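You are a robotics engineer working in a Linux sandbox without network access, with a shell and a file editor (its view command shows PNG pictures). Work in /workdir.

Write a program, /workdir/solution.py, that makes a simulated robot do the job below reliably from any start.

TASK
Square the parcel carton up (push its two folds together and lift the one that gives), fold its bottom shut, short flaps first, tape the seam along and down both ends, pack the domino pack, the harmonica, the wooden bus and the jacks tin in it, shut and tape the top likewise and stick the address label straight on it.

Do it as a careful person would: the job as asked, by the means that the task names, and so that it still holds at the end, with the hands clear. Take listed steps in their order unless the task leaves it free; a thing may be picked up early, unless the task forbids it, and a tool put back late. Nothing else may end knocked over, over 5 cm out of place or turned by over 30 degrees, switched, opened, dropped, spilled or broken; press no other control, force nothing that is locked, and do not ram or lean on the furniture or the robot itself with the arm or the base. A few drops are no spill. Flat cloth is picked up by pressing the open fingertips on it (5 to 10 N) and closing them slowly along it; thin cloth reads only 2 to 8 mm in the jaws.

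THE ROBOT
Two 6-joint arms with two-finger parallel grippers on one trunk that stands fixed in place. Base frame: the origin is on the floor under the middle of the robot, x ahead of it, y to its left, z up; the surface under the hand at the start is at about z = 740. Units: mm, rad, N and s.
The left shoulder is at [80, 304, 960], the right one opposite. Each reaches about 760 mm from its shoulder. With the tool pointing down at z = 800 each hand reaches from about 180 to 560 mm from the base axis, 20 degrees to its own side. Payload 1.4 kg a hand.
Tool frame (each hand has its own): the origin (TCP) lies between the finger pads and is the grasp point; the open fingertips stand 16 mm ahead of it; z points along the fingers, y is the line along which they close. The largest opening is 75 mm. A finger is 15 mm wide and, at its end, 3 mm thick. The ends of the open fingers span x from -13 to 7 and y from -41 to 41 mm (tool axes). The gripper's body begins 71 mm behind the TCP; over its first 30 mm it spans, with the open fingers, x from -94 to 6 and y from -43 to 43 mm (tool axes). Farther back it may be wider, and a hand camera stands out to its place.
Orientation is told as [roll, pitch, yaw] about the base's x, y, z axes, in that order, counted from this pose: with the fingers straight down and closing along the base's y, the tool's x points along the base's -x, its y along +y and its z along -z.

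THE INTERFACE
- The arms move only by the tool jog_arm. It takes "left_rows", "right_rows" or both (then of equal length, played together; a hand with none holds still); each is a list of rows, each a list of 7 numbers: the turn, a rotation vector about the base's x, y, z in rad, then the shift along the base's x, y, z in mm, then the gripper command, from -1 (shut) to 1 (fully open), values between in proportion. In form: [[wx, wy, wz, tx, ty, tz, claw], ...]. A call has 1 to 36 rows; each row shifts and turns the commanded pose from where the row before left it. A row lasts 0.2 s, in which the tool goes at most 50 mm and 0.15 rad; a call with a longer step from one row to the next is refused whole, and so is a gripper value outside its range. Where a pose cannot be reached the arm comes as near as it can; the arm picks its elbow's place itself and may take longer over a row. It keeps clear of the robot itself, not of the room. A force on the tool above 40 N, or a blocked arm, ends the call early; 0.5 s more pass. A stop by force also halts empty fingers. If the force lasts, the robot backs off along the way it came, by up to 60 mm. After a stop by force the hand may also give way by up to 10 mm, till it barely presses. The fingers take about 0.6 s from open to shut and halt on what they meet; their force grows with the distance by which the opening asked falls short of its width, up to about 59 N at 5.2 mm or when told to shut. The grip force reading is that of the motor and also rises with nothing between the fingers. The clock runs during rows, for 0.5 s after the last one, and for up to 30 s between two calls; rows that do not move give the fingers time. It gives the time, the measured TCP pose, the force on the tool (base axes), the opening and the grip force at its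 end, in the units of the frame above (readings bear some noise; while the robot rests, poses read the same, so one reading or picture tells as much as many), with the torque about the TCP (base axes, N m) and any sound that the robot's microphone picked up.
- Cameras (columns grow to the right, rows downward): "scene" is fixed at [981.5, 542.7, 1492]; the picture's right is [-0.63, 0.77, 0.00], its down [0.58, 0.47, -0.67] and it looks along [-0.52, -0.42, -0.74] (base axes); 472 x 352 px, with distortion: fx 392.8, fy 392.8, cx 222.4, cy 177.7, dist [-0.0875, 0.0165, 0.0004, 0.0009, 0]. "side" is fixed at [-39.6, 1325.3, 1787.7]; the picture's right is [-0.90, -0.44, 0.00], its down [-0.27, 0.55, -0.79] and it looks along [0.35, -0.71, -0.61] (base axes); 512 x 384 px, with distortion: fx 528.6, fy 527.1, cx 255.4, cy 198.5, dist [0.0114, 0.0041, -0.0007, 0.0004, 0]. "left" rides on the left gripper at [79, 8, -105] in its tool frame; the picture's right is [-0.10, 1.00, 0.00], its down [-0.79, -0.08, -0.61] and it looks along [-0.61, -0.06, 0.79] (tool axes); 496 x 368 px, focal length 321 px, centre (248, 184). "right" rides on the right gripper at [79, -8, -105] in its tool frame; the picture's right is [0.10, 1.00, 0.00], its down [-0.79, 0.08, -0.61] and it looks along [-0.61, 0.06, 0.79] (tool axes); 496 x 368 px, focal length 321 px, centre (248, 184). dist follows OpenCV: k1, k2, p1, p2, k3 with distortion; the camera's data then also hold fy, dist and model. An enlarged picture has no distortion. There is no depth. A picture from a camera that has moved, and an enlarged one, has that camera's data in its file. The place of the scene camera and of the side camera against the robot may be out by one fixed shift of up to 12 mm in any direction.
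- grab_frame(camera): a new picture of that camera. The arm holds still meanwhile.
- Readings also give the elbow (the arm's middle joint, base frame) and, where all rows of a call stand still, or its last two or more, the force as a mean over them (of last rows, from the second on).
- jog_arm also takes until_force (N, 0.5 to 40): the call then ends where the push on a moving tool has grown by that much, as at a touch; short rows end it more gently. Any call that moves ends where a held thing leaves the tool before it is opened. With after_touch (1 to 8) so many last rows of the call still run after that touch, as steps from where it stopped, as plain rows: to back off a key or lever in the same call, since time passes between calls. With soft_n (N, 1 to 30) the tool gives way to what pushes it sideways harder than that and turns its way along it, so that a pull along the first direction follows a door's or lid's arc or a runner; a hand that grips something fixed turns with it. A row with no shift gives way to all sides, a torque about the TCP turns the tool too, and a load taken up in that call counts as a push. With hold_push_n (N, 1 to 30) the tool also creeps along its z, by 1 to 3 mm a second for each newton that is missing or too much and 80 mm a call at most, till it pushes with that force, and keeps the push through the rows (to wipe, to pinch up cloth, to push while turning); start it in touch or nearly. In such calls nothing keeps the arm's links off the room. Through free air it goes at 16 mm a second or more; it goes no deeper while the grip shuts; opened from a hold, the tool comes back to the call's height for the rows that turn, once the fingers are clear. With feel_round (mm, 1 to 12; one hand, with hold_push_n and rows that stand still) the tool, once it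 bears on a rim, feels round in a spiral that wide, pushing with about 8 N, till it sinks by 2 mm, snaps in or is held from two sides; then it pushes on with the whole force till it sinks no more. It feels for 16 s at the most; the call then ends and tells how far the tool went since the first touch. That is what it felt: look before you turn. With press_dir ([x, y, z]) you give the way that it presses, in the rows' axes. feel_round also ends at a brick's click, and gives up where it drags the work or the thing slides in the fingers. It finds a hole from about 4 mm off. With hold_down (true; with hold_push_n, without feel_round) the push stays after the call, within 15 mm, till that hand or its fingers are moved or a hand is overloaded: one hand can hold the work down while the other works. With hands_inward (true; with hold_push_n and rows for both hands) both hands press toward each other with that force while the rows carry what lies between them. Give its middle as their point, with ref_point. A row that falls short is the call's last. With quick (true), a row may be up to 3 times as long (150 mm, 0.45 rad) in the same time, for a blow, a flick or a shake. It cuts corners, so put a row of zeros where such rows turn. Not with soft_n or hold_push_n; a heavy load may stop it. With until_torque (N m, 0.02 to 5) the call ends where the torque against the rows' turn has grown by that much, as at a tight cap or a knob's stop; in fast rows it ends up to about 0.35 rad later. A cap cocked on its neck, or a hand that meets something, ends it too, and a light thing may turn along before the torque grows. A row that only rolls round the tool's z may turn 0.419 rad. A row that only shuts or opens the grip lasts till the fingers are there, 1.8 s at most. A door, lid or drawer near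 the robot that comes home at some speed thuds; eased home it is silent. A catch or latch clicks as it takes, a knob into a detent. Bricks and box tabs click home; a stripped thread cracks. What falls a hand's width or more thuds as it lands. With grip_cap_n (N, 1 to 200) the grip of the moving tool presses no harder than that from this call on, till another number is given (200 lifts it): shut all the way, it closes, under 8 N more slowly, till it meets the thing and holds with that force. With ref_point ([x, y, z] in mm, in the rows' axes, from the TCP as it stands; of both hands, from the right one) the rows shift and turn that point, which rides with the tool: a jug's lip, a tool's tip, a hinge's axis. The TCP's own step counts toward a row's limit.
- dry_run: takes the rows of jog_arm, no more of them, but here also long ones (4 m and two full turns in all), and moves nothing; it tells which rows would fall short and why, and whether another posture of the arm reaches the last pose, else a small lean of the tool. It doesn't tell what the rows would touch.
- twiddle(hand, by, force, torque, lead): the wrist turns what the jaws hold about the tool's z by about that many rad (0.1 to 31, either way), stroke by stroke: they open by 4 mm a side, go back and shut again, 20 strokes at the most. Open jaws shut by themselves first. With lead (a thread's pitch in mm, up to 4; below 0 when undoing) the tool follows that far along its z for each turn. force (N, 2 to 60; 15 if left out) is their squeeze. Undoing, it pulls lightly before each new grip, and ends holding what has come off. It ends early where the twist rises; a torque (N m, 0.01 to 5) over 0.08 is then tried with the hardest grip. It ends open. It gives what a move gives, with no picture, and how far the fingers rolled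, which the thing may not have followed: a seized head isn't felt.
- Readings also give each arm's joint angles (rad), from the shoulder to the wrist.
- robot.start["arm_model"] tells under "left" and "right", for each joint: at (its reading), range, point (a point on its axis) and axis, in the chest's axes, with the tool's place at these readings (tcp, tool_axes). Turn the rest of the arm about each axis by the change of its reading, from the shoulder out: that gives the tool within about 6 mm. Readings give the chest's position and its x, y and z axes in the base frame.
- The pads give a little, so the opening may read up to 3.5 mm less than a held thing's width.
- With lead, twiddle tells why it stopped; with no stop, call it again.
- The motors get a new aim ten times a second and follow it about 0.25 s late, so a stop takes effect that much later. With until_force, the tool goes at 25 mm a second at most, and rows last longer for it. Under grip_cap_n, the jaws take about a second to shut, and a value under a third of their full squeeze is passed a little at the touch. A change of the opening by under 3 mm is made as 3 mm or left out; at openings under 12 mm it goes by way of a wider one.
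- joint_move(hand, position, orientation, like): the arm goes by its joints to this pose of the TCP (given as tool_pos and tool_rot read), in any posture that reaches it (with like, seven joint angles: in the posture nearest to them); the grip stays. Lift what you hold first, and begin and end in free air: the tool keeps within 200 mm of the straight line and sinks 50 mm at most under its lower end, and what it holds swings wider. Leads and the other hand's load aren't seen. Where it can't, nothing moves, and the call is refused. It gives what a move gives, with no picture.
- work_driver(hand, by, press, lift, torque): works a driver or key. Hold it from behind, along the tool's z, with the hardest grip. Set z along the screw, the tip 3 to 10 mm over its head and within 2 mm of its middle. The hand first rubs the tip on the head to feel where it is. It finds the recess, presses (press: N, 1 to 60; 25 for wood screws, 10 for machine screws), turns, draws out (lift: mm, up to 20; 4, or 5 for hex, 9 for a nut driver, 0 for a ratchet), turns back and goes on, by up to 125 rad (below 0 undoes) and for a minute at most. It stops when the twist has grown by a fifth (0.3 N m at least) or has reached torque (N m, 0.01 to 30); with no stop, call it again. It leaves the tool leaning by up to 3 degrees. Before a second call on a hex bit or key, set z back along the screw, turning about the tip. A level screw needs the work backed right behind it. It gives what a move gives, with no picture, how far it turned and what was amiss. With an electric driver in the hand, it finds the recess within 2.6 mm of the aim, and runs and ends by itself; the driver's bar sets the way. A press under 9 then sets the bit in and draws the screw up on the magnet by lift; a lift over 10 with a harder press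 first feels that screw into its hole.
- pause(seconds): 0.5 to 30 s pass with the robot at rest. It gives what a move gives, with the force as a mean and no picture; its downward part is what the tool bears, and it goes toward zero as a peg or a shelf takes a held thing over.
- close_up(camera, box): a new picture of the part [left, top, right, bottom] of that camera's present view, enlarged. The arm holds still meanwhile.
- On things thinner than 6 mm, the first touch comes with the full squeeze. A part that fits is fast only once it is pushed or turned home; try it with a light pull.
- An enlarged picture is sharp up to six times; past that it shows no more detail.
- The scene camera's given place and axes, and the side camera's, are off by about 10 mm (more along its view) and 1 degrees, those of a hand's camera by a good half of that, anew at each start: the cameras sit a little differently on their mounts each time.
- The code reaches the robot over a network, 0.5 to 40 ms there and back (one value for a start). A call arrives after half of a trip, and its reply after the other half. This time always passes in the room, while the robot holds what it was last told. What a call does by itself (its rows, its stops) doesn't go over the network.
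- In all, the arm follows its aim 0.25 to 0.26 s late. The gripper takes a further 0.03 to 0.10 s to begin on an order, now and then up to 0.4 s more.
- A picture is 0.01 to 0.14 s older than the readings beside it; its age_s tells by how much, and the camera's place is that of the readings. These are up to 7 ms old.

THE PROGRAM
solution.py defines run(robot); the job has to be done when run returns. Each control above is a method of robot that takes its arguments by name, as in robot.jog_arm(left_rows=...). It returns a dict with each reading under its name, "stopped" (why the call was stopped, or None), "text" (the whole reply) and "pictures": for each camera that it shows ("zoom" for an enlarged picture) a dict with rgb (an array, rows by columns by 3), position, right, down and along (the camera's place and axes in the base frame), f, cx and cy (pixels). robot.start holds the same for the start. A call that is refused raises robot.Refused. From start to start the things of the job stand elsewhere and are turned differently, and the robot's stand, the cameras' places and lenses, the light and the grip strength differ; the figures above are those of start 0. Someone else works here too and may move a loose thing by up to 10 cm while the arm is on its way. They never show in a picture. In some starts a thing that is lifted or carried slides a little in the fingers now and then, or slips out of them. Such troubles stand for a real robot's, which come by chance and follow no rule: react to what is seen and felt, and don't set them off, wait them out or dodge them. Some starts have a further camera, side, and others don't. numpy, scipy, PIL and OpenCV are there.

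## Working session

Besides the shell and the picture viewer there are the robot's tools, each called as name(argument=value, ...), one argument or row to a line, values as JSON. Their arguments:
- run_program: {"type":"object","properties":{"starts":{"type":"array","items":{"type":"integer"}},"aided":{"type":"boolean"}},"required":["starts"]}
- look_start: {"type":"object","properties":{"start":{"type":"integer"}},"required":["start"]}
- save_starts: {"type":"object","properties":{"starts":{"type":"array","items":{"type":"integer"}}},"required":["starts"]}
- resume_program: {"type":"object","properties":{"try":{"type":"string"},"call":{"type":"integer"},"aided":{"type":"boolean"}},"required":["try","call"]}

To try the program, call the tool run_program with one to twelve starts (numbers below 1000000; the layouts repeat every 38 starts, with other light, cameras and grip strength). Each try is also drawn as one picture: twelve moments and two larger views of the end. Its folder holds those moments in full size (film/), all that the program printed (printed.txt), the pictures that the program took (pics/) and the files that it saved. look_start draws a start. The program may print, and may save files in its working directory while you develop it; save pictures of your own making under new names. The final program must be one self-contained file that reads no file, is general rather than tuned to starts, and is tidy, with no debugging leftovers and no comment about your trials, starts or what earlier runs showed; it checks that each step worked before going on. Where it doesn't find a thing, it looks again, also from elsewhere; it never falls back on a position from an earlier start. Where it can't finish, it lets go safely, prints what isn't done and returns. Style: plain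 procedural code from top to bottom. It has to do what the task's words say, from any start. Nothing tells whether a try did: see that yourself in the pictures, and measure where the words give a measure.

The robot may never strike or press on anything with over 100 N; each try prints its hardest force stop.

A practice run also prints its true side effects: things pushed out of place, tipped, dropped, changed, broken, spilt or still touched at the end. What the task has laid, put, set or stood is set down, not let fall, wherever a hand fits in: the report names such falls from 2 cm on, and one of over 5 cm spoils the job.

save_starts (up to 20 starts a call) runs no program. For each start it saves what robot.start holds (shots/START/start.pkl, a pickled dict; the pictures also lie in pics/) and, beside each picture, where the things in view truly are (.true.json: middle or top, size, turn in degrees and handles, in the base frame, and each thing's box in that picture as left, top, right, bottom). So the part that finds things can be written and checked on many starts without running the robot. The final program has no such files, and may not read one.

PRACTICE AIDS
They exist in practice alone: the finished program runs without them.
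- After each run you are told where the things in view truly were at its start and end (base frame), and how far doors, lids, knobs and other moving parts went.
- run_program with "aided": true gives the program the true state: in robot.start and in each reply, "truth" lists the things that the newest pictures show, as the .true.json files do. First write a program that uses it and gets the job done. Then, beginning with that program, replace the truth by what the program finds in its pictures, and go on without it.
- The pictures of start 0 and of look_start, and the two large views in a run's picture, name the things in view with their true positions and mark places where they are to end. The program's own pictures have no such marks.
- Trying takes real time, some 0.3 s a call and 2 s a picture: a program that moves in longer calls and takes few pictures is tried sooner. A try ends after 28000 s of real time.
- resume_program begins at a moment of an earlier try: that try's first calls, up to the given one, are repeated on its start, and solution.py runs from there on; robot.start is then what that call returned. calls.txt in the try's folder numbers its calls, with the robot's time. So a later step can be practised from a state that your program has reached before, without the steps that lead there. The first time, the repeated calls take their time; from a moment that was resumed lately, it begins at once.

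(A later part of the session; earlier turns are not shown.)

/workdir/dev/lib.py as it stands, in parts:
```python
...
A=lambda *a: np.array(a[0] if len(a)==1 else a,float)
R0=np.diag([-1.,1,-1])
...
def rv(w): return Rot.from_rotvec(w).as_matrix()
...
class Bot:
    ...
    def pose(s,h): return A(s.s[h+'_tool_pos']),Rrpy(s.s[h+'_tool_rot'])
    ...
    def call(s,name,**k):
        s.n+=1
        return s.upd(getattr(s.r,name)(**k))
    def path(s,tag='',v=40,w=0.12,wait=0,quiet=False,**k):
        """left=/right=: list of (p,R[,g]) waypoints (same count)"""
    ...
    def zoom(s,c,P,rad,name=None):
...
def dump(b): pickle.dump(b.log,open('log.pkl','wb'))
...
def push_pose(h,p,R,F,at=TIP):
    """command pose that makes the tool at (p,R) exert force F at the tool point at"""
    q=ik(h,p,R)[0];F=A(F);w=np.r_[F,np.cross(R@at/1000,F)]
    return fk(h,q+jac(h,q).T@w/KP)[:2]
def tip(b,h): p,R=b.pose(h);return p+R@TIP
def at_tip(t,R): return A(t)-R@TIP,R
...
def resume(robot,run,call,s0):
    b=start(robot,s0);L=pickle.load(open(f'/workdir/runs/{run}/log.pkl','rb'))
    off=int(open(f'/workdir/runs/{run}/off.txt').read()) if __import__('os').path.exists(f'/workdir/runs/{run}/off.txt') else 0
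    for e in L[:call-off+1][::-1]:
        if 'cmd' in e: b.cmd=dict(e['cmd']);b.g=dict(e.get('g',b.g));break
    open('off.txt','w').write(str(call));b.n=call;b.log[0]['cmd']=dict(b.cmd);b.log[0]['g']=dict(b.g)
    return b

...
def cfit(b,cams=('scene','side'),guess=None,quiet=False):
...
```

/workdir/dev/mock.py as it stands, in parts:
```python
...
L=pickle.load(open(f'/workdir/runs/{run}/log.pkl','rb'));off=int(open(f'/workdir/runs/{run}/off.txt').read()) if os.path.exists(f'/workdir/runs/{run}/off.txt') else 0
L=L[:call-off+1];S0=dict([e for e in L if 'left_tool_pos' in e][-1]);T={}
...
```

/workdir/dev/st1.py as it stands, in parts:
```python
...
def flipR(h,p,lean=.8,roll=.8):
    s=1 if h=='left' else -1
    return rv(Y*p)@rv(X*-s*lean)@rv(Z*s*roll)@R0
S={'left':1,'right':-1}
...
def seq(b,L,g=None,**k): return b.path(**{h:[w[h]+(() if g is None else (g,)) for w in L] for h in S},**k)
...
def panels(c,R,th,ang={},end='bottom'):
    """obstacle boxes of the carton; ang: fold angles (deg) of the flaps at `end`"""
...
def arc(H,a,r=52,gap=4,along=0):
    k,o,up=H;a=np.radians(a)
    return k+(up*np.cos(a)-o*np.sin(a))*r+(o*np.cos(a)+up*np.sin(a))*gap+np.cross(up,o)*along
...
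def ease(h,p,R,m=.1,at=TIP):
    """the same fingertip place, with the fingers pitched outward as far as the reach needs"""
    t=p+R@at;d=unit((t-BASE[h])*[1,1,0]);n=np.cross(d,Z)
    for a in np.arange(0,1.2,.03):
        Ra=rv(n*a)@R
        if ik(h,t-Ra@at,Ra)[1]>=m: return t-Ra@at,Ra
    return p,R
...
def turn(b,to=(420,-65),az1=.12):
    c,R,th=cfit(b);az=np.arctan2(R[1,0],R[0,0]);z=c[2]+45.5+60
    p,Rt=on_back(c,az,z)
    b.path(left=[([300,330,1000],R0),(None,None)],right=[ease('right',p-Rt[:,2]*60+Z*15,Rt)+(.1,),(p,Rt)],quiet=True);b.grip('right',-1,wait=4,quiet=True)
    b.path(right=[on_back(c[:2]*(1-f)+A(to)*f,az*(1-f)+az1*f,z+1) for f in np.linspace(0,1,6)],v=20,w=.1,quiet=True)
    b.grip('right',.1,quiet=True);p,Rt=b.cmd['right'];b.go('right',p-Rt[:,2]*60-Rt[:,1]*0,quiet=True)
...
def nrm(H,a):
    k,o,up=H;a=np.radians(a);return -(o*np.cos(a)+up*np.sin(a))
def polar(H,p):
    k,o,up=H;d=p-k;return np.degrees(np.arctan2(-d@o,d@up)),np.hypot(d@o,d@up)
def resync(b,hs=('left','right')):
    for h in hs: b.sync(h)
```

resume_program(
  try="049_start30",
  call=71,
  aided=true,
)

```text
start 30: the program ran to its end; ended at 117 s after 18 calls; force stops 1, the hardest at 45 N; side effects: parcel back bottom is still touched; parcel front bottom is still touched; picture: runs/056_start30/film.png
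truly, at the start (base frame, mm): parcel carton middle [455.0, 105.0, 751.0], turned -90.0 degrees; domino pack middle [321.0, 433.0, 763.0], turned -67.0 degrees; parcel carton inside top [415.0, 105.0, 827.0], turned -90.0 degrees; harmonica middle [335.0, 315.0, 759.0], turned -93.0 degrees; wooden bus middle [419.0, -409.0, 764.0], turned 57.0 degrees; jacks tin middle [406.0, 328.0, 763.0], turned -79.0 degrees; address label middle [523.0, 340.0, 824.0], turned -90.0 degrees; parcel carton back bottom flap middle [371.0, -45.0, 760.0], turned to 0.0 degrees (shut 90.0, open 0.0); parcel carton right bottom flap middle [375.0, -80.0, 753.0], turned to -0.0 degrees (shut 90.0, open 0.0); parcel carton front bottom flap middle [371.0, 105.0, 751.0], turned to 0.0 degrees (shut 90.0, open 0.0); parcel carton back wall middle [455.0, -45.0, 760.0], turned to 178.0 degrees (shut 90.0, open 0.0); parcel carton left bottom flap middle [375.0, 140.0, 757.0], turned to 0.0 degrees (shut 90.0, open 0.0); parcel carton right wall middle [455.0, -80.0, 753.0], turned to 2.0 degrees (shut 90.0, open 0.0); packing board middle [455.0, 30.0, 744.0], turned -90.0 degrees; parcel carton left wall middle [455.0, 140.0, 757.0], turned to 2.0 degrees (shut 90.0, open 0.0); parcel carton back top flap middle [539.0, -45.0, 760.0], turned to 0.0 degrees (shut 90.0, open 0.0)
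truly, at the end (base frame, mm): parcel carton middle [382.0, -19.0, 870.0], turned -168.0 degrees; domino pack middle [321.0, 433.0, 763.0], turned -68.0 degrees; parcel carton inside top [398.0, -94.0, 910.0], turned -168.0 degrees; harmonica middle [335.0, 315.0, 759.0], turned -93.0 degrees; wooden bus middle [419.0, -409.0, 764.0], turned 57.0 degrees; jacks tin middle [406.0, 328.0, 763.0], turned -79.0 degrees; address label middle [523.0, 340.0, 824.0], turned -90.0 degrees; parcel carton back bottom flap middle [413.0, -165.0, 954.0], turned to 6.7 degrees (shut 90.0, open 0.0); parcel carton front bottom flap middle [383.0, -23.0, 954.0], turned to 6.7 degrees (shut 90.0, open 0.0); parcel carton back wall middle [414.0, -169.0, 870.0], turned to 90.1 degrees (shut 90.0, open 0.0); parcel carton right bottom flap middle [323.0, -110.0, 927.0], turned to 66.8 degrees (shut 90.0, open 0.0); parcel carton left bottom flap middle [472.0, -78.0, 926.0], turned to 69.5 degrees (shut 90.0, open 0.0); parcel carton front top flap middle [382.0, -19.0, 787.0], turned to 0.1 degrees (shut 90.0, open 0.0); parcel carton right wall middle [289.0, -118.0, 870.0], turned to 89.9 degrees (shut 90.0, open 0.0); parcel carton back top flap middle [414.0, -169.0, 787.0], turned to 0.8 degrees (shut 90.0, open 0.0); parcel carton left wall middle [507.0, -71.0, 870.0], turned to 89.9 degrees (shut 90.0, open 0.0)
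truly, parts that move: parcel carton back bottom flap turns from 90 (shut) to 0 (open) degrees: 0 at the start, -2.1 to 7.2 on the way, 6.7 at the end; parcel carton right bottom flap turns from 90 (shut) to 0 (open) degrees: -0 at the start, -0 to 66.8 on the way, 66.8 at the end; parcel carton front bottom flap turns from 90 (shut) to 0 (open) degrees: 0 at the start, 0 to 7.1 on the way, 6.7 at the end; parcel carton back wall turns from 90 (shut) to 0 (open) degrees: 178 at the start, 89.9 to 178 on the way, 90.1 at the end; parcel carton left bottom flap turns from 90 (shut) to 0 (open) degrees: 0 at the start, 0 to 69.5 on the way, 69.5 at the end; parcel carton right wall turns from 90 (shut) to 0 (open) degrees: 2 at the start, 2 to 90.1 on the way, 89.9 at the end; parcel carton left wall turns from 90 (shut) to 0 (open) degrees: 2 at the start, 2 to 90.1 on the way, 89.9 at the end; parcel carton back top flap turns from 90 (shut) to 0 (open) degrees: 0 at the start, -1.1 to 0.8 on the way, 0.8 at the end
.4, 61.9])]
  CARTON [396.  -94.7 870.4] u [99. 14.  0.] w [  -0.    0. -100.] th 89.8 e1 Kb=6 Kt=-1 fb=7 ft=1 lb=70 rb=66
[77] t=111.8      l [378.1  -8.6 971.4] err [  1.9   9.9 -10.2] [2.1 1.6 2.7] F [-1.7 10.4  1.4] w 0.0 41.5
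    r [ 405.2 -178.4  972.7] err [ 4.3 -6.6 -6.2] [-3.8 -1.5 -2.7] F [ 0.3 -8.9  0.8] w 0.0 39.6
[array([ 5.8, 54.3]), array([ 8.8, 55.6])]
  CARTON [396.  -95.  870.4] u [99. 14.  0.] w [   0.    0. -100.] th 89.8 e1 Kb=6 Kt=-1 fb=7 ft=1 lb=70 rb=66
[79] t=112.5      l [378.8  -8.3 963.1] err [  2.7  15.7 -17. ] [4.  2.  4.1] F [-4.3 14.1  0.1] w 0.0 41.1
    r [ 406.9 -178.   968.8] err [  8.1 -11.9  -9.1] [-5.3 -2.6 -3. ] F [  3.9 -12.8   0.9] w 0.0 39.0
[array([ 6.5, 44.9]), array([ 9.6, 50.8])]
  CARTON [396.  -95.  870.4] u [99. 14.  0.] w [   0.    0. -100.] th 89.9 e1 Kb=7 Kt=-0 fb=7 ft=1 lb=70 rb=67
[81] t=113.3      l [376.4  -8.1 956.3] err [  0.5  21.  -21.1] [5.5 2.9 4.6] F [-3.3 16.3  0.9] w 0.0 41.7
    r [ 408.6 -177.3  964.5] err [ 11.9 -16.5 -11.5] [-7.1 -3.4 -3.8] F [  4.2 -15.5   1.6] w 0.0 39.5
[array([ 6.7, 36.9]), array([10.9, 45.5])]
  CARTON [396.5 -95.  870.5] u [99. 15. -0.] w [   0.   -0. -100.] th 90.1 e1 Kb=7 Kt=-0 fb=6 ft=1 lb=70 rb=67
[84] t=114.2      l [371.9  -4.7 939.5] err [ -3.5  32.3 -29.4] [8.7 3.9 5.4] F [-4.5 17.7  1. ] w 0.0 41.9
    r [ 408.2 -174.6  956. ] err [ 14.5 -22.3 -14. ] [-8.8 -3.9 -4.4] F [  0.7 -16.4   1.7] w 0.0 39.3
[array([-1.9, 17.6]), array([17.4, 36.2])]
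  CARTON [396.  -93.  872.1] u [99. 14. -0.] w [   0.   -2. -100.] th 90.1 e1 Kb=7 Kt=-0 fb=6 ft=1 lb=70 rb=67
[86] t=115.3      l [367.   -5.5 926.2] err [ -7.   39.  -26.2] [9.9 3.7 5.3] F [-4.6 20.   4.1] w 0.0 41.0
    r [ 408.3 -174.3  943.5] err [ 18.1 -31.2 -14. ] [-11.3  -5.3  -5. ] F [  1.6 -19.1   2.9] w 0.0 38.9
[array([-41.1,   2.6]), array([26.9, 21.8])]
  CARTON [398.2 -90.5 870.8] u [98. 19. -0.] w [   0.   -0. -100.] th 90.1 e1 Kb=7 Kt=-0 fb=6 ft=2 lb=70 rb=67
[88] t=116.6  STOP    l [363.    1.7 922.3] err [ -9.5  48.5 -12.1] [9.6 2.8 3.8] F [-2.2  4.2  1.3] w 0.0 0.1
    r [ 413.8 -185.3  938.5] err [ 25.2 -46.9  -4.3] [-12.   -7.4  -6.2] F [ 1.4 -3.6  1.5] w 0.0 38.9
    ! stops so far: 1, the hardest at 45 N
    ! stopped in row 3 (left hand): the force on the tool passed its limit at 45 N (the readings are from after the stop); the commanded
[array([-108.9,   11.1]), array([-14.3,  13.1])]
  CARTON [397.9 -94.1 870.4] u [98. 21.  0.] w [   0.   -0. -100.] th 89.9 e1 Kb=7 Kt=1 fb=7 ft=0 lb=70 rb=67
```

```bash
cd /workdir
cat >> dev/st1.py <<'E'
def line_pose(h,H,a,r=56,gap=0,along=0,p=.24,lean=None):
    k,o,up=H;s=S[h];az=np.arctan2(s*o[1],s*o[0])-np.pi/2
    l=lean or np.interp(a,[0,20,45,90],[1.35,1.2,.85,.45])
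    R=rv(Z*az)@rv(X*-s*l)@rv(Y*-p)@R0
    return at_tip(arc(H,a,r,gap+2.5,along),R)
E
cat > solution.py <<'E'
import sys;sys.path.insert(0,'/workdir/dev')
from st1 import *
def run(robot):
    b=resume(robot,'053_start30',106,30);resync(b)
    c,R,th=cfit(b);O,H=panels(c,R,np.pi/2);H={h:max((H['front'],H['back']),key=lambda k:S[h]*k[1][1]) for h in S}
    P=lambda a,F=0,**k:{h:push_pose(h,*line_pose(h,H[h],a,**k),nrm(H[h],a)*F) for h in S}
    seq(b,[P(0,gap=30,r=110,lean=.9),P(0,gap=15)],g=-1)
    for a,F in((5,4),(10,6),(15,7),(20,8),(30,9),(45,10)):
        seq(b,[P(a,F)],v=8);print([A(polar(H[h],tip(b,h))) for h in S]);cfit(b,('scene',))
    b.zoom('scene',c+Z*70,130,'b')
    dump(b)
E
python dev/mock.py
```

```text
mock ok
```

resume_program(
  try="053_start30",
  call=106,
  aided=true,
)

```text
start 30: the program ran to its end; ended at 185 s after 16 calls; force stops 0; side effects: parcel back bottom is still touched; parcel front bottom is still touched; picture: runs/057_start30/film.png
truly, at the start (base frame, mm): parcel carton middle [455.0, 105.0, 751.0], turned -90.0 degrees; domino pack middle [321.0, 433.0, 763.0], turned -67.0 degrees; parcel carton inside top [415.0, 105.0, 827.0], turned -90.0 degrees; harmonica middle [335.0, 315.0, 759.0], turned -93.0 degrees; wooden bus middle [419.0, -409.0, 764.0], turned 57.0 degrees; jacks tin middle [406.0, 328.0, 763.0], turned -79.0 degrees; address label middle [523.0, 340.0, 824.0], turned -90.0 degrees; parcel carton back bottom flap middle [371.0, -45.0, 760.0], turned to 0.0 degrees (shut 90.0, open 0.0); parcel carton right bottom flap middle [375.0, -80.0, 753.0], turned to -0.0 degrees (shut 90.0, open 0.0); parcel carton front bottom flap middle [371.0, 105.0, 751.0], turned to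 0.0 degrees (shut 90.0, open 0.0); parcel carton back wall middle [455.0, -45.0, 760.0], turned to 178.0 degrees (shut 90.0, open 0.0); parcel carton left bottom flap middle [375.0, 140.0, 757.0], turned to 0.0 degrees (shut 90.0, open 0.0); parcel carton right wall middle [455.0, -80.0, 753.0], turned to 2.0 degrees (shut 90.0, open 0.0); packing board middle [455.0, 30.0, 744.0], turned -90.0 degrees; parcel carton left wall middle [455.0, 140.0, 757.0], turned to 2.0 degrees (shut 90.0, open 0.0); parcel carton back top flap middle [539.0, -45.0, 760.0], turned to 0.0 degrees (shut 90.0, open 0.0)
truly, at the end (base frame, mm): parcel carton middle [385.0, -17.0, 870.0], turned -173.0 degrees; domino pack middle [321.0, 433.0, 763.0], turned -68.0 degrees; parcel carton inside top [395.0, -93.0, 910.0], turned -173.0 degrees; harmonica middle [335.0, 315.0, 759.0], turned -93.0 degrees; wooden bus middle [419.0, -409.0, 764.0], turned 57.0 degrees; jacks tin middle [406.0, 328.0, 763.0], turned -79.0 degrees; address label middle [523.0, 340.0, 824.0], turned -90.0 degrees; parcel carton back bottom flap middle [404.0, -156.0, 952.0], turned to 20.7 degrees (shut 90.0, open 0.0); parcel carton front bottom flap middle [386.0, -24.0, 954.0], turned to 11.1 degrees (shut 90.0, open 0.0); parcel carton back wall middle [406.0, -169.0, 870.0], turned to 89.6 degrees (shut 90.0, open 0.0); parcel carton left bottom flap middle [469.0, -84.0, 917.0], turned to 82.9 degrees (shut 90.0, open 0.0); parcel carton right bottom flap middle [322.0, -102.0, 918.0], turned to 80.7 degrees (shut 90.0, open 0.0); parcel carton front top flap middle [386.0, -18.0, 787.0], turned to 2.2 degrees (shut 90.0, open 0.0); parcel carton right wall middle [284.0, -107.0, 870.0], turned to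 90.4 degrees (shut 90.0, open 0.0); parcel carton left wall middle [506.0, -79.0, 870.0], turned to 90.3 degrees (shut 90.0, open 0.0); parcel carton back top flap middle [406.0, -171.0, 787.0], turned to -1.9 degrees (shut 90.0, open 0.0)
truly, parts that move: parcel carton back bottom flap turns from 90 (shut) to 0 (open) degrees: 0 at the start, -4 to 20.7 on the way, 20.7 at the end; parcel carton right bottom flap turns from 90 (shut) to 0 (open) degrees: -0 at the start, -0 to 80.7 on the way, 80.7 at the end; parcel carton front bottom flap turns from 90 (shut) to 0 (open) degrees: 0 at the start, 0 to 14.4 on the way, 11.1 at the end; parcel carton back wall turns from 90 (shut) to 0 (open) degrees: 178 at the start, 89.6 to 178 on the way, 89.6 at the end; parcel carton left bottom flap turns from 90 (shut) to 0 (open) degrees: 0 at the start, 0 to 82.9 on the way, 82.9 at the end; parcel carton right wall turns from 90 (shut) to 0 (open) degrees: 2 at the start, 2 to 90.4 on the way, 90.4 at the end; parcel carton left wall turns from 90 (shut) to 0 (open) degrees: 2 at the start, 2 to 90.3 on the way, 90.3 at the end; parcel carton back top flap turns from 90 (shut) to 0 (open) degrees: 0 at the start, -1.9 to 1 on the way, -1.9 at the end
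  CARTON [394.5 -91.8 870.4] u [99. 15.  0.] w [   0.   -0. -100.] th 87.4 e1 Kb=-1 Kt=-1 fb=0 lb=82 rb=79 rt=0
[109] t=179.8      l [373.   17.5 975.3] err [-0.9  1.7  0.1] [ 0.5 -0.1  0.2] F [ 0.6 -0.8  1.9] w 0.0 41.7
    r [ 404.9 -199.   976.2] err [-2.6  1.4  0.9] [-0.6  0.2 -0.2] F [-0.6 -0.2  1.5] w 0.0 40.3
[110] t=180.9      l [373.4  -2.7 977.4] err [-2.8  3.3 -0.5] [ 0.2  0.  -0.2] F [-1.9  4.  -0.3] w 0.0 40.9
    r [ 402.2 -179.3  977.3] err [-0.3 -1.3 -0.5] [-0.2 -0.3 -0.4] F [ 2.3 -4.7 -0.8] w 0.0 40.6
[array([ 0.6, 57.7]), array([ 4. , 57.7])]
  CARTON [395.8 -92.7 870.8] u [99. 15.  0.] w [   0.   -0. -100.] th 88.3 e1 Kb=6 Kt=-1 fb=5 ft=1 lb=82 rb=79
[112] t=181.7      l [374.2  -8.4 977.6] err [-2.1  3.3  0. ] [-0.2 -0.1 -0.5] F [-0.2  3.7  0.1] w 0.0 41.5
    r [ 401.4 -173.9  976.2] err [ 0.9 -2.  -1.4] [-0.6 -0.7 -0.4] F [ 3.5 -5.9  0.4] w 0.0 40.5
[array([ 6.2, 57.8]), array([ 9.5, 56.6])]
  CARTON [396.  -93.5 870.4] u [99. 13.  0.] w [   0.    0. -100.] th 89.2 e1 Kb=11 Kt=-1 fb=10 ft=1 lb=82 rb=79
[114] t=182.4      l [375.5 -12.8 974.8] err [-1.   3.9 -0.9] [ 0.   0.4 -0.4] F [-2.4  6.7  0.3] w 0.0 41.1
    r [ 400.  -169.3  976.8] err [ 0.8 -2.5  0.7] [ 0.1 -0.5 -0.5] F [ 3.4 -7.2  0.9] w 0.0 39.9
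[array([11.1, 54.9]), array([14. , 57.7])]
  CARTON [396.  -95.  870.4] u [99. 13.  0.] w [   0.    0. -100.] th 90.2 e1 Kb=17 Kt=-0 fb=13 ft=1 lb=82 rb=80
[116] t=183.2      l [377.6 -14.  968.7] err [ 1.1  7.4 -4. ] [1.  0.3 0.6] F [-1.2 13.1  2. ] w 0.0 41.8
    r [ 401.  -167.3  974.8] err [ 3.1 -5.5  1. ] [-0.3 -1.4 -1. ] F [  3.2 -12.7   3.3] w 0.0 40.5
[array([14. , 48.3]), array([16.2, 55.5])]
  CARTON [396.  -95.6 870.4] u [99. 12. -0.] w [   0.   -0. -100.] th 90.3 e1 Kb=19 Kt=-0 fb=14 ft=0 lb=82 rb=80
[118] t=184.2      l [377.8 -12.4 952.3] err [  1.   18.1 -14.9] [4.5 1.1 2.2] F [-2.  19.6  5.6] w 0.0 41.9
    r [ 407.7 -166.5  963. ] err [ 12.3 -14.2  -6.7] [-3.7 -4.4 -1.5] F [  3.3 -21.2   7.3] w 0.0 40.3
[array([17.1, 28.8]), array([19.5, 41.1])]
  CARTON [396.  -95.  870.4] u [99. 13.  0.] w [   0.   -0. -100.] th 90.3 e1 Kb=20 Kt=-0 fb=14 ft=1 lb=82 rb=80
[120] t=185.3      l [377.2 -11.8 940.4] err [  0.3  29.6 -15.1] [7.2 0.7 2.5] F [-4.3 26.1 14.1] w 0.0 40.9
    r [ 412.1 -163.6  953.8] err [ 19.9 -23.2  -6.6] [-6.6 -6.2 -2. ] F [  1.5 -25.9  14.5] w 0.0 39.8
[array([21.2, 13.5]), array([26.4, 29.4])]
  CARTON [395.3 -93.  870.4] u [99. 13.  0.] w [   0.   -0. -100.] th 90.4 e1 Kb=21 Kt=-2 fb=11 ft=2 lb=83 rb=81
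```

```bash
cd /workdir
cat >> dev/st1.py <<'E'
def short_pose(h,H,a,r=52,gap=0,p=.3):
    k,o,up=H;s=S[h];az=np.arctan2(s*o[1],s*o[0])-np.pi/2
    R=rv(nrm(H,a)*s*p*max(0,1-a/60))@rv(Z*az)@flipR(h,0,np.interp(a,[0,45,90,120,150],[1.05,.9,.68,.5,.38]),-np.pi/2)
    e=A(np.interp(a,[55,85],[-5,6]),0,16)
    return arc(H,a,r,gap+1.75)-R@e,R,e
def sides(b,names):
    c,R,th=cfit(b);O,H=panels(c,R,np.pi/2);return c,R,{h:max([H[n] for n in names],key=lambda k:S[h]*k[1][1]) for h in S}
def fold_short(b,top=148,dbg=False):
    resync(b);c,R,H=sides(b,('left','right'))
    def P(a,F=0,**k):
        W={}
        for h in S:
            p,R,e=short_pose(h,H[h],a,**k);W[h]=push_pose(h,p,R,nrm(H[h],a)*F,e)
        return W
    E=lambda W:{h:ease(h,*W[h]) for h in W}
    seq(b,[E(P(0,gap=45,r=90)),P(0,gap=25)],g=.3,quiet=True)
    for L in((5,15,30),(45,60),(75,90,105),(120,135),(top,)):
        seq(b,[P(a,min(a/4,5)) for a in L],v=10,quiet=not dbg)
        if dbg: print([A(polar(H[h],b.pose(h)[0]+b.pose(h)[1]@short_pose(h,H[h],L[-1])[2])) for h in S]);cfit(b,('scene',))
    b.call('pause',seconds=6);cfit(b)
    seq(b,[P(a) for a in(135,120,100,80,60)],v=12,quiet=True)
    seq(b,[E(P(10,gap=20,r=95))],quiet=True);cfit(b)
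E
cat > solution.py <<'E'
import sys;sys.path.insert(0,'/workdir/dev')
from st1 import *
def run(robot):
    b=resume(robot,'048_start30',41,30)
    fold_short(b,dbg=True);print(b.n)
    dump(b)
E
python dev/mock.py
```

```text
  GAP 43 [420.8  95.9 885.8] [417.1 -87.9 885.6]
  GAP 29 [427.4  85.7 947.3] [424.6 -77.3 947.3]
mock ok
```

```bash
cd /workdir; sed -i 's/\[1.05,.9,.68,.5,.38\]/[1.05,.9,.72,.6,.42]/' dev/st1.py; python dev/mock.py
```

```text
mock ok
```

resume_program(
  try="048_start30",
  call=41,
  aided=true,
)

```text
start 30: the program ran to its end; ended at 95 s after 20 calls; force stops 0; side effects: none; picture: runs/058_start30/film.png
truly, at the start (base frame, mm): parcel carton middle [455.0, 105.0, 751.0], turned -90.0 degrees; domino pack middle [321.0, 433.0, 763.0], turned -67.0 degrees; parcel carton inside top [415.0, 105.0, 827.0], turned -90.0 degrees; harmonica middle [335.0, 315.0, 759.0], turned -93.0 degrees; wooden bus middle [419.0, -409.0, 764.0], turned 57.0 degrees; jacks tin middle [406.0, 328.0, 763.0], turned -79.0 degrees; address label middle [523.0, 340.0, 824.0], turned -90.0 degrees; parcel carton back bottom flap middle [371.0, -45.0, 760.0], turned to 0.0 degrees (shut 90.0, open 0.0); parcel carton right bottom flap middle [375.0, -80.0, 753.0], turned to -0.0 degrees (shut 90.0, open 0.0); parcel carton front bottom flap middle [371.0, 105.0, 751.0], turned to 0.0 degrees (shut 90.0, open 0.0); parcel carton back wall middle [455.0, -45.0, 760.0], turned to 178.0 degrees (shut 90.0, open 0.0); parcel carton left bottom flap middle [375.0, 140.0, 757.0], turned to 0.0 degrees (shut 90.0, open 0.0); parcel carton right wall middle [455.0, -80.0, 753.0], turned to 2.0 degrees (shut 90.0, open 0.0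); packing board middle [455.0, 30.0, 744.0], turned -90.0 degrees; parcel carton left wall middle [455.0, 140.0, 757.0], turned to 2.0 degrees (shut 90.0, open 0.0); parcel carton back top flap middle [539.0, -45.0, 760.0], turned to 0.0 degrees (shut 90.0, open 0.0)
truly, at the end (base frame, mm): parcel carton middle [347.0, 5.0, 870.0], turned -91.0 degrees; domino pack middle [321.0, 433.0, 763.0], turned -68.0 degrees; parcel carton inside top [424.0, 5.0, 910.0], turned -91.0 degrees; harmonica middle [335.0, 315.0, 759.0], turned -93.0 degrees; wooden bus middle [419.0, -409.0, 764.0], turned 57.0 degrees; jacks tin middle [406.0, 328.0, 763.0], turned -79.0 degrees; address label middle [523.0, 340.0, 824.0], turned -90.0 degrees; parcel carton left bottom flap middle [424.0, 76.0, 910.0], turned to 93.7 degrees (shut 90.0, open 0.0); parcel carton right bottom flap middle [424.0, -71.0, 912.0], turned to 90.4 degrees (shut 90.0, open 0.0); parcel carton left wall middle [426.0, 114.0, 870.0], turned to 88.3 degrees (shut 90.0, open 0.0); parcel carton right wall middle [423.0, -109.0, 870.0], turned to 88.3 degrees (shut 90.0, open 0.0); parcel carton front bottom flap middle [347.0, 6.0, 954.0], turned to -0.0 degrees (shut 90.0, open 0.0); parcel carton back bottom flap middle [504.0, -1.0, 954.0], turned to -3.9 degrees (shut 90.0, open 0.0); parcel carton back wall middle [501.0, -1.0, 870.0], turned to 91.7 degrees (shut 90.0, open 0.0); parcel carton left top flap middle [426.0, 114.0, 791.0], turned to 0.0 degrees (shut 90.0, open 0.0); parcel carton right top flap middle [423.0, -109.0, 791.0], turned to 0.0 degrees (shut 90.0, open 0.0)
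truly, parts that move: parcel carton back bottom flap turns from 90 (shut) to 0 (open) degrees: 0 at the start, -3.9 to 0 on the way, -3.9 at the end; parcel carton right bottom flap turns from 90 (shut) to 0 (open) degrees: -0 at the start, -2.3 to 151.4 on the way, 90.4 at the end; parcel carton front bottom flap turns from 90 (shut) to 0 (open) degrees: 0 at the start, 0 to 0 on the way, -0 at the end; parcel carton back wall turns from 90 (shut) to 0 (open) degrees: 178 at the start, 50.8 to 178 on the way, 91.7 at the end; parcel carton left bottom flap turns from 90 (shut) to 0 (open) degrees: 0 at the start, 0 to 156.7 on the way, 93.7 at the end; parcel carton right wall turns from 90 (shut) to 0 (open) degrees: 2 at the start, 2 to 129.2 on the way, 88.3 at the end; parcel carton left wall turns from 90 (shut) to 0 (open) degrees: 2 at the start, 2 to 129.2 on the way, 88.3 at the end; parcel carton back top flap turns from 90 (shut) to 0 (open) degrees: 0 at the start, 0 to 0.9 on the way, 0.9 at the end
  CARTON [426.    4.2 870.3] u [  2. 100.  -0.] w [   0.   -0. -100.] th 89.8 e1 Kb=-4 fb=-0 lb=1 lt=0 rb=-1 rt=0
[45] t=79.6      l [428.6 107.8 962.3] err [ 2.7  5.7 -0.3] [ 1.5 -1.2  0.8] F [-0.4  5.5  1.1] w 48.5 0.2
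    r [ 422.1 -100.   959.6] err [-0.3 -6.2 -3.1] [-1.3 -1.1 -0.2] F [-1.5 -5.4  1.7] w 48.5 0.1
[array([27.7, 51.6]), array([28.5, 48.9])]
  CARTON [425.8   2.3 870.3] u [  1. 100.   0.] w [  -0.    0. -100.] th 88.4 e1 Kb=-4 fb=-0 lb=30 lt=0 rb=29 rt=0
[47] t=80.9      l [427.4  91.3 944.4] err [3.  5.1 2.8] [ 1.1 -1.4  0.6] F [-0.2  4.9  4.5] w 48.5 0.0
    r [421.9 -83.7 941.3] err [ 0.6 -5.7 -0.2] [-1.1 -0.9 -0.2] F [-2.2 -6.4  3.7] w 48.5 0.1
[array([57.6, 45.5]), array([60.5, 43.1])]
  CARTON [424.5   2.  870.3] u [  1. 100.   0.] w [   0.   -0. -100.] th 88.3 e1 Kb=-4 fb=-0 lb=66 lt=0 rb=63 rt=0
[49] t=82.7      l [421.2  74.3 913.4] err [-0.5 -6.7  7.1] [-2.1 -0.3 -0.3] F [-2.  -0.7  2.8] w 48.5 0.1
    r [419.4 -65.6 909.3] err [0.8 7.4 3.4] [ 2.  -0.7  0.9] F [-1.2 -0.2  1.8] w 48.5 0.1
[array([107.1,  48.6]), array([111.6,  50.1])]
  CARTON [423.8   2.  870.3] u [  1. 100.  -0.] w [  -0.   -0. -100.] th 88.3 e1 Kb=-4 fb=-0 lb=111 lt=0 rb=108 rt=0
[51] t=84.1      l [422.7  87.8 890. ] err [ 1.8 -9.3  5.3] [-2.8 -0.1  0.1] F [-2.1 -1.1  1.6] w 48.5 0.1
    r [418.1 -79.8 886.8] err [0.9 9.3 2.4] [ 2.6 -0.6  0.5] F [-2.5  1.4  1.2] w 48.5 0.1
[array([141.6,  48.8]), array([144.5,  51. ])]
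  CARTON [423.8   2.  870.3] u [  1. 100.  -0.] w [  -0.   -0. -100.] th 88.3 e1 Kb=-4 fb=-0 lb=143 lt=0 rb=138 rt=0
[53] t=85.0      l [422.9  96.4 884.3] err [  2.  -10.    5.3] [-3.1 -0.5  0.4] F [-2.2 -2.3  1.5] w 48.5 0.1
    r [418.9 -88.  880. ] err [ 2.  10.5  1.2] [ 2.6 -0.8  0.3] F [-2.8  1.2  1.3] w 48.5 0.0
[array([155.2,  48.5]), array([157.5,  52.4])]
  CARTON [423.9   2.2 870.3] u [  1. 100.   0.] w [   0.    0. -100.] th 88.3 e1 Kb=-4 fb=-0 lb=156 lt=0 rb=151 rt=0
  CARTON [424.1   2.3 870.3] u [  1. 100.   0.] w [   0.    0. -100.] th 88.3 e1 Kb=-4 fb=-0 lb=157 lt=0 rb=151 rt=0
  CARTON [424.3   2.4 870.3] u [  1. 100.  -0.] w [   0.   -0. -100.] th 88.3 e1 Kb=-4 fb=-0 lb=94 lt=0 rb=90 rt=0
61
```

```bash
cd /workdir
cat >> dev/st1.py <<'E'
def fold_long(b,dbg=False):
    resync(b);c,R,H=sides(b,('front','back'))
    t=R[:,0]*np.sign(R[0,0])
    def P(a,F=0,d=0,**k):
        W={}
        for h in S:
            p,R=line_pose(h,H[h],a,lean=np.interp(a,[0,20,45,90],[1.35,1.2,.9,.6]),**k);W[h]=push_pose(h,p-S[h]*t*d,R,nrm(H[h],a)*F)
        return W
    seq(b,[{h:line_pose(h,H[h],0,gap=30,r=110,lean=.9) for h in S},P(0,gap=15)],g=-1,quiet=True)
    for L in(((5,4,0),(15,7,0),(30,9,0)),((45,9,0),),((60,9,15),),((75,9,35),),((90,9,45),)):
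        seq(b,[P(*a,r=np.interp(a[0],[30,90],[56,48])) for a in L],v=10,quiet=not dbg)
        if dbg: print([A(polar(H[h],tip(b,h))) for h in S]);cfit(b,('scene',))
    b.call('pause',seconds=6);cfit(b)
    seq(b,[P(70,0,45,r=48),P(45,0,45,r=48),P(20,0,45,r=70,gap=20)],v=15,quiet=True);cfit(b)
E
cat > solution.py <<'E'
import sys;sys.path.insert(0,'/workdir/dev')
from st1 import *
def run(robot):
    b=resume(robot,'058_start30',61,30)
    turn(b,(398,-95),.17);print(b.n)
    fold_long(b,True);print(b.n)
    dump(b)
E
cp solution.py /tmp/s.py; sed -i "s/'058_start30',61/'053_start30',106/; /turn(b/d" solution.py; python dev/mock.py; cp /tmp/s.py solution.py
```

```text
mock ok
```

resume_program(
  try="058_start30",
  call=61,
  aided=true,
)

```text
start 30: the program ran to its end; ended at 126 s after 26 calls; force stops 0; side effects: none; picture: runs/059_start30/film.png
truly, at the start (base frame, mm): parcel carton middle [455.0, 105.0, 751.0], turned -90.0 degrees; domino pack middle [321.0, 433.0, 763.0], turned -67.0 degrees; parcel carton inside top [415.0, 105.0, 827.0], turned -90.0 degrees; harmonica middle [335.0, 315.0, 759.0], turned -93.0 degrees; wooden bus middle [419.0, -409.0, 764.0], turned 57.0 degrees; jacks tin middle [406.0, 328.0, 763.0], turned -79.0 degrees; address label middle [523.0, 340.0, 824.0], turned -90.0 degrees; parcel carton back bottom flap middle [371.0, -45.0, 760.0], turned to 0.0 degrees (shut 90.0, open 0.0); parcel carton right bottom flap middle [375.0, -80.0, 753.0], turned to -0.0 degrees (shut 90.0, open 0.0); parcel carton front bottom flap middle [371.0, 105.0, 751.0], turned to 0.0 degrees (shut 90.0, open 0.0); parcel carton back wall middle [455.0, -45.0, 760.0], turned to 178.0 degrees (shut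 90.0, open 0.0); parcel carton left bottom flap middle [375.0, 140.0, 757.0], turned to 0.0 degrees (shut 90.0, open 0.0); parcel carton right wall middle [455.0, -80.0, 753.0], turned to 2.0 degrees (shut 90.0, open 0.0); packing board middle [455.0, 30.0, 744.0], turned -90.0 degrees; parcel carton left wall middle [455.0, 140.0, 757.0], turned to 2.0 degrees (shut 90.0, open 0.0); parcel carton back top flap middle [539.0, -45.0, 760.0], turned to 0.0 degrees (shut 90.0, open 0.0)
truly, at the end (base frame, mm): parcel carton middle [421.0, -56.0, 870.0], turned -168.0 degrees; domino pack middle [321.0, 433.0, 763.0], turned -68.0 degrees; parcel carton inside top [436.0, -131.0, 910.0], turned -168.0 degrees; harmonica middle [335.0, 315.0, 759.0], turned -93.0 degrees; wooden bus middle [419.0, -409.0, 764.0], turned 57.0 degrees; jacks tin middle [406.0, 328.0, 763.0], turned -79.0 degrees; address label middle [523.0, 340.0, 824.0], turned -90.0 degrees; parcel carton back bottom flap middle [439.0, -179.0, 941.0], turned to 48.9 degrees (shut 90.0, open 0.0); parcel carton front bottom flap middle [422.0, -60.0, 954.0], turned to 6.4 degrees (shut 90.0, open 0.0); parcel carton left bottom flap middle [505.0, -115.0, 910.0], turned to 93.5 degrees (shut 90.0, open 0.0); parcel carton right bottom flap middle [361.0, -148.0, 912.0], turned to 90.2 degrees (shut 90.0, open 0.0); parcel carton back wall middle [445.0, -207.0, 870.0], turned to 92.6 degrees (shut 90.0, open 0.0); parcel carton left wall middle [543.0, -109.0, 870.0], turned to 87.4 degrees (shut 90.0, open 0.0); parcel carton right wall middle [323.0, -154.0, 870.0], turned to 87.4 degrees (shut 90.0, open 0.0); parcel carton back top flap middle [445.0, -206.0, 787.0], turned to 1.8 degrees (shut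 90.0, open 0.0); parcel carton front top flap middle [421.0, -55.0, 787.0], turned to -0.7 degrees (shut 90.0, open 0.0)
truly, parts that move: parcel carton back bottom flap turns from 90 (shut) to 0 (open) degrees: 0 at the start, -3.9 to 88.2 on the way, 48.9 at the end; parcel carton right bottom flap turns from 90 (shut) to 0 (open) degrees: -0 at the start, -1.4 to 151.4 on the way, 90.2 at the end; parcel carton front bottom flap turns from 90 (shut) to 0 (open) degrees: 0 at the start, 0 to 19.8 on the way, 6.4 at the end; parcel carton back wall turns from 90 (shut) to 0 (open) degrees: 178 at the start, 87.6 to 178 on the way, 92.6 at the end; parcel carton left bottom flap turns from 90 (shut) to 0 (open) degrees: 0 at the start, 0 to 156.7 on the way, 93.5 at the end; parcel carton right wall turns from 90 (shut) to 0 (open) degrees: 2 at the start, 2 to 92.4 on the way, 87.4 at the end; parcel carton left wall turns from 90 (shut) to 0 (open) degrees: 2 at the start, 2 to 92.4 on the way, 87.4 at the end; parcel carton back top flap turns from 90 (shut) to 0 (open) degrees: 0 at the start, -1.5 to 4.8 on the way, 1.8 at the end
  CARTON [424.2   2.3 870.3] u [  1. 100.  -0.] w [  -0.   -0. -100.] th 88.3 e1 Kb=-4 fb=-0 ft=2 lb=94 lt=0 rb=90 rt=0
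68
  CARTON [398.  -94.6 870.3] u [98. 17.  0.] w [   0.   -0. -100.] th 87.5 e1 Kb=-3 Kt=-1 fb=-0 lb=94 rb=90 rt=0
[72] t=113.1      l [378.5 -27.9 964.4] err [-0.4  5.2 -1.9] [0.6 0.7 0. ] F [-2.7  8.5  2.1] w 0.0 41.8
    r [ 401.9 -157.5  969.5] err [ 1.5 -2.3  0.4] [-1.  -0.7 -0.3] F [ 3.5 -6.7  1.5] w 0.0 39.7
[array([27.6, 46. ]), array([31. , 53.6])]
  CARTON [ 400.3 -105.   870.4] u [98. 18.  0.] w [   0.   -0. -100.] th 87.4 e1 Kb=40 Kt=5 fb=20 ft=-1 lb=94 rb=90
[74] t=114.0      l [375.8 -32.9 946.8] err [-3.4  8.9 -6.3] [2.  1.3 0.7] F [-3.2  7.3  0.9] w 0.0 41.8
    r [ 400.5 -149.6  958.1] err [ 2.3 -4.  -0.2] [-1.2 -0.7 -0.5] F [ 1.3 -5.6  1.9] w 0.0 39.7
[array([49.3, 31.2]), array([46.6, 46.6])]
  CARTON [ 403.  -116.1  870.4] u [98. 18. -0.] w [   0.   -0. -100.] th 87.4 e1 Kb=61 Kt=2 fb=11 ft=-1 lb=94 rb=90
[76] t=115.1      l [363.9 -38.9 932.6] err [ 0.9  7.4 -3.1] [1.6 0.1 1. ] F [0.1 6.5 2.8] w 0.0 41.4
    r [ 408.6 -139.1  947.7] err [-3.4 -0.5  4.4] [-0.3  0.9 -0.4] F [ 0.2 -4.   3.6] w 0.0 39.4
[array([79.5, 26.5]), array([63.9, 46.4])]
  CARTON [ 407.8 -119.4  870.4] u [98. 20.  0.] w [   0.   -0. -100.] th 89.6 e1 Kb=74 Kt=2 fb=6 ft=-3 lb=94 rb=90
[78] t=116.3      l [346.7 -46.5 922.1] err [5.6 0.4 3.1] [-0.4 -1.4  0.9] F [0.6 1.  1.1] w 0.0 41.3
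    r [ 424.6 -131.3  935.3] err [-6.7  3.5  7.2] [1.2 1.7 0. ] F [-4.4 -1.   3.2] w 0.0 39.5
[array([102.5,  30.1]), array([81.3, 46. ])]
  CARTON [ 412.8 -128.6  870.4] u [98. 21.  0.] w [   0.   -0. -100.] th 92.3 e1 Kb=80 Kt=3 fb=6 ft=-1 lb=94 rb=90
[80] t=117.2      l [328.5 -41.5 904.5] err [-0.   0.6  0.1] [-0.3  0.6  0.3] F [-0.9  2.4  0. ] w 0.0 41.6
    r [ 435.5 -130.9  922.7] err [-5.8  5.8  8.3] [ 1.7  1.6 -0.2] F [-3.4  0.9  3.5] w 0.0 39.9
[array([142.6,  31.9]), array([98.8, 43.1])]
  CARTON [ 423.  -129.7  870.4] u [98. 21.  0.] w [   0.    0. -100.] th 92.4 e1 Kb=88 fb=6 ft=-1 lb=94 rb=90 rt=0
  CARTON [ 423.2 -129.7  870.4] u [98. 21.  0.] w [   0.    0. -100.] th 92.4 e1 Kb=88 fb=6 ft=-1 lb=94 rb=90 rt=0
  CARTON [ 433.  -131.5  870.4] u [98. 20.  0.] w [   0.   -0. -100.] th 87.4 e1 Kb=49 Kt=2 fb=6 ft=-1 lb=94 rb=90
87
```

```bash
cd /workdir
cat >> dev/st1.py <<'E'
def fold_long(b,dbg=False):
    resync(b)
    for h,g in(('right','left'),('left','right')):
        c,R,H=sides(b,('front','back'))
        brace=lambda gap,r=-9:line_pose(g,H[g],0,r=r,gap=gap,lean=1.25)
        def P(a,gap=0,r=None):
            return line_pose(h,H[h],a,r=r or np.interp(a,[10,50],[46,52]),gap=gap,lean=np.interp(a,[0,20,45,90],[1.35,1.25,.9,.55]))
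        if h=='right': seq(b,[{h:line_pose(h,H[h],0,gap=30,r=110,lean=.9) for h in S}],g=-1,quiet=True)
        seq(b,[{h:P(0,20),g:brace(25)},{h:P(0,3),g:brace(-3)}],g=-1,v=15,quiet=True)
        for L in((10,),(20,),(35,),(50,),(70,),(85,97)):
            b.path(**{h:[P(a,-3) for a in L]},v=10,quiet=not dbg)
            if dbg: print(A(polar(H[h],tip(b,h))));cfit(b,('scene',))
        b.call('pause',seconds=6);cfit(b)
        seq(b,[{h:P(70),g:brace(10)},{h:P(45),g:brace(25)},{h:P(10,20,60),g:brace(30,40)}],v=15,quiet=True)
    cfit(b)
E
cat > solution.py <<'E'
import sys;sys.path.insert(0,'/workdir/dev')
from st1 import *
def run(robot):
    b=resume(robot,'059_start30',68,30)
    fold_long(b,True);print(b.n)
    dump(b)
E
python dev/mock.py
```

```text
  MARGIN right -0.24 [ 449.3 -218.  1008.5]
  MARGIN right -0.5 [ 432.6 -184.1  946. ]
  MARGIN right -0.4 [ 427.2 -171.2  949.1]
  MARGIN right -0.2 [ 423.9 -163.4  951. ]
  MARGIN right -0.05 [ 418.2 -150.5  952.8]
  MARGIN right -0.41 [ 436.9 -192.8  961.9]
  MARGIN right -0.41 [ 423.7 -167.6  895.3]
  MARGIN right -0.32 [ 442.  -206.8  935.5]
mock ok
```

resume_program(
  try="059_start30",
  call=68,
  aided=true,
)

```text
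start 30: the program ran to its end; ended at 144 s after 41 calls; force stops 0; side effects: none; picture: runs/060_start30/film.png
truly, at the start (base frame, mm): parcel carton middle [455.0, 105.0, 751.0], turned -90.0 degrees; domino pack middle [321.0, 433.0, 763.0], turned -67.0 degrees; parcel carton inside top [415.0, 105.0, 827.0], turned -90.0 degrees; harmonica middle [335.0, 315.0, 759.0], turned -93.0 degrees; wooden bus middle [419.0, -409.0, 764.0], turned 57.0 degrees; jacks tin middle [406.0, 328.0, 763.0], turned -79.0 degrees; address label middle [523.0, 340.0, 824.0], turned -90.0 degrees; parcel carton back bottom flap middle [371.0, -45.0, 760.0], turned to 0.0 degrees (shut 90.0, open 0.0); parcel carton right bottom flap middle [375.0, -80.0, 753.0], turned to -0.0 degrees (shut 90.0, open 0.0); parcel carton front bottom flap middle [371.0, 105.0, 751.0], turned to 0.0 degrees (shut 90.0, open 0.0); parcel carton back wall middle [455.0, -45.0, 760.0], turned to 178.0 degrees (shut 90.0, open 0.0); parcel carton left bottom flap middle [375.0, 140.0, 757.0], turned to 0.0 degrees (shut 90.0, open 0.0); parcel carton right wall middle [455.0, -80.0, 753.0], turned to 2.0 degrees (shut 90.0, open 0.0); packing board middle [455.0, 30.0, 744.0], turned -90.0 degrees; parcel carton left wall middle [455.0, 140.0, 757.0], turned to 2.0 degrees (shut 90.0, open 0.0); parcel carton back top flap middle [539.0, -45.0, 760.0], turned to 0.0 degrees (shut 90.0, open 0.0)
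truly, at the end (base frame, mm): parcel carton middle [389.0, -20.0, 870.0], turned -169.0 degrees; domino pack middle [321.0, 433.0, 763.0], turned -68.0 degrees; parcel carton inside top [404.0, -95.0, 910.0], turned -169.0 degrees; harmonica middle [335.0, 315.0, 759.0], turned -93.0 degrees; wooden bus middle [419.0, -409.0, 764.0], turned 57.0 degrees; jacks tin middle [406.0, 328.0, 763.0], turned -79.0 degrees; address label middle [523.0, 340.0, 824.0], turned -90.0 degrees; parcel carton back bottom flap middle [407.0, -142.0, 940.0], turned to 52.2 degrees (shut 90.0, open 0.0); parcel carton front bottom flap middle [395.0, -50.0, 939.0], turned to 52.5 degrees (shut 90.0, open 0.0); parcel carton back wall middle [413.0, -172.0, 870.0], turned to 92.6 degrees (shut 90.0, open 0.0); parcel carton right bottom flap middle [329.0, -112.0, 912.0], turned to 90.3 degrees (shut 90.0, open 0.0); parcel carton left bottom flap middle [473.0, -80.0, 910.0], turned to 93.6 degrees (shut 90.0, open 0.0); parcel carton back top flap middle [413.0, -171.0, 787.0], turned to 1.9 degrees (shut 90.0, open 0.0); parcel carton right wall middle [292.0, -118.0, 870.0], turned to 87.4 degrees (shut 90.0, open 0.0); parcel carton left wall middle [511.0, -74.0, 870.0], turned to 87.4 degrees (shut 90.0, open 0.0); parcel carton front top flap middle [389.0, -21.0, 787.0], turned to 0.6 degrees (shut 90.0, open 0.0)
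truly, parts that move: parcel carton back bottom flap turns from 90 (shut) to 0 (open) degrees: 0 at the start, -3.9 to 90.3 on the way, 52.2 at the end; parcel carton right bottom flap turns from 90 (shut) to 0 (open) degrees: -0 at the start, -0 to 90.4 on the way, 90.3 at the end; parcel carton front bottom flap turns from 90 (shut) to 0 (open) degrees: 0 at the start, 0 to 90.4 on the way, 52.5 at the end; parcel carton back wall turns from 90 (shut) to 0 (open) degrees: 178 at the start, 90.3 to 178 on the way, 92.6 at the end; parcel carton left bottom flap turns from 90 (shut) to 0 (open) degrees: 0 at the start, 0 to 93.7 on the way, 93.6 at the end; parcel carton right wall turns from 90 (shut) to 0 (open) degrees: 2 at the start, 2 to 89.7 on the way, 87.4 at the end; parcel carton left wall turns from 90 (shut) to 0 (open) degrees: 2 at the start, 2 to 89.7 on the way, 87.4 at the end; parcel carton back top flap turns from 90 (shut) to 0 (open) degrees: 0 at the start, -1.5 to 8.6 on the way, 1.9 at the end
    r [ 406.7 -146.9  958.6] err [ 4.1 -4.1 -0.5] [-1.6 -1.  -0.3] F [ 1.5 -7.4  2.8] w 0.0 39.5
[47.4 47.7]
  CARTON [401.  -94.1 872.4] u [98. 19. -0.] w [   0.   -3. -100.] th 88.9 e1 Kb=48 Kt=0 fb=-0 ft=1 lb=94 rb=90
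[81] t=117.5      r [ 406.  -137.7  944.7] err [ 5.2 -5.3 -0.3] [-2.3 -1.5 -0.9] F [ 3.4 -7.1  4.4] w 0.0 39.0
[68.5 45.5]
  CARTON [402.  -93.4 870.4] u [98. 19. -0.] w [   0.   -0. -100.] th 89.7 e1 Kb=68 Kt=0 fb=-0 ft=4 lb=94 rb=90
[83] t=118.8      r [ 403.8 -128.4  927.9] err [ 3.8 -0.4  5.6] [-0.5 -0.9 -0.6] F [ 1.1 -2.6  6.3] w 0.0 39.6
[91.4 50.3]
  CARTON [402.  -93.7 870.4] u [98. 19.  0.] w [  -0.    0. -100.] th 89.7 e1 Kb=90 Kt=0 fb=-0 ft=4 lb=94 rb=90
  CARTON [402.  -94.3 870.4] u [98. 19. -0.] w [   0.   -0. -100.] th 89.7 e1 Kb=90 Kt=0 fb=-0 ft=3 lb=94 rb=90
  CARTON [399.5 -89.5 870.4] u [98. 21.  0.] w [  -0.    0. -100.] th 87.4 e1 Kb=52 Kt=0 fb=-0 ft=2 lb=94 rb=90
[92] t=130.3      l [377.7  -6.5 966.8] err [-0.3  2.5  1.5] [-0.4  0.4 -0.4] F [-1.7  7.2  1.8] w 0.0 41.2
[ 7.3 47.2]
  CARTON [400.  -89.5 872.9] u [98. 20.  0.] w [  -1.    3. -100.] th 87.4 e1 Kb=52 Kt=1 fb=11 lb=94 rb=90
[94] t=131.1      l [380.8 -14.2 967.2] err [1.  3.1 1.9] [-0.5  0.5 -0.2] F [-0.7  7.7  1.7] w 0.0 41.3
[16.8 48.5]
  CARTON [400.5 -92.4 874.4] u [98. 20. -0.] w [  -1.    5. -100.] th 87.4 e1 Kb=52 Kt=1 fb=17 lb=94 rb=90
[96] t=132.1      l [385.  -25.7 964. ] err [ 2.3  4.8 -0.2] [0.2 0.6 0.6] F [-1.9 10.5  3.8] w 0.0 41.5
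[31.6 47.1]
  CARTON [401.3 -95.9 874.8] u [98. 20.  0.] w [  -1.    5. -100.] th 87.4 e1 Kb=52 Kt=3 fb=30 lb=94 rb=90
[98] t=133.0      l [386.6 -33.5 954.5] err [ 1.2  9.6 -4.6] [2.  0.8 1.1] F [-4.3 12.2  5.4] w 0.0 42.0
[47.5 41.5]
  CARTON [401.5 -96.7 870.8] u [98. 20.  0.] w [  -0.    1. -100.] th 87.4 e1 Kb=52 Kt=8 fb=47 lb=94 rb=90
[100] t=133.9      l [388.5 -43.2 942.7] err [ 0.8 10.2 -2.3] [1.9 0.3 1.1] F [-4.1 10.4  6.2] w 0.0 42.2
[69.3 41.4]
  CARTON [401.6 -97.  870.2] u [98. 20.  0.] w [  -0.    0. -100.] th 87.4 e1 Kb=52 Kt=9 fb=75 lb=94 rb=90
[102] t=135.3      l [391.6 -55.9 933.1] err [ 3.   1.9 10.8] [-0.6 -0.1  0.3] F [-4.9 11.9 18.9] w 0.0 41.3
[85.4 50.6]
  CARTON [401.2 -95.5 870.3] u [98. 20. -0.] w [  -0.    0. -100.] th 87.4 e1 Kb=52 Kt=6 fb=90 ft=1 lb=94 rb=90
  CARTON [401.2 -96.  870.3] u [98. 20. -0.] w [  -0.    0. -100.] th 87.4 e1 Kb=52 Kt=6 fb=90 ft=1 lb=94 rb=90
  CARTON [401.1 -96.  870.4] u [98. 20.  0.] w [   0.   -0. -100.] th 87.4 e1 Kb=52 Kt=2 fb=52 ft=1 lb=94 rb=90
109
```

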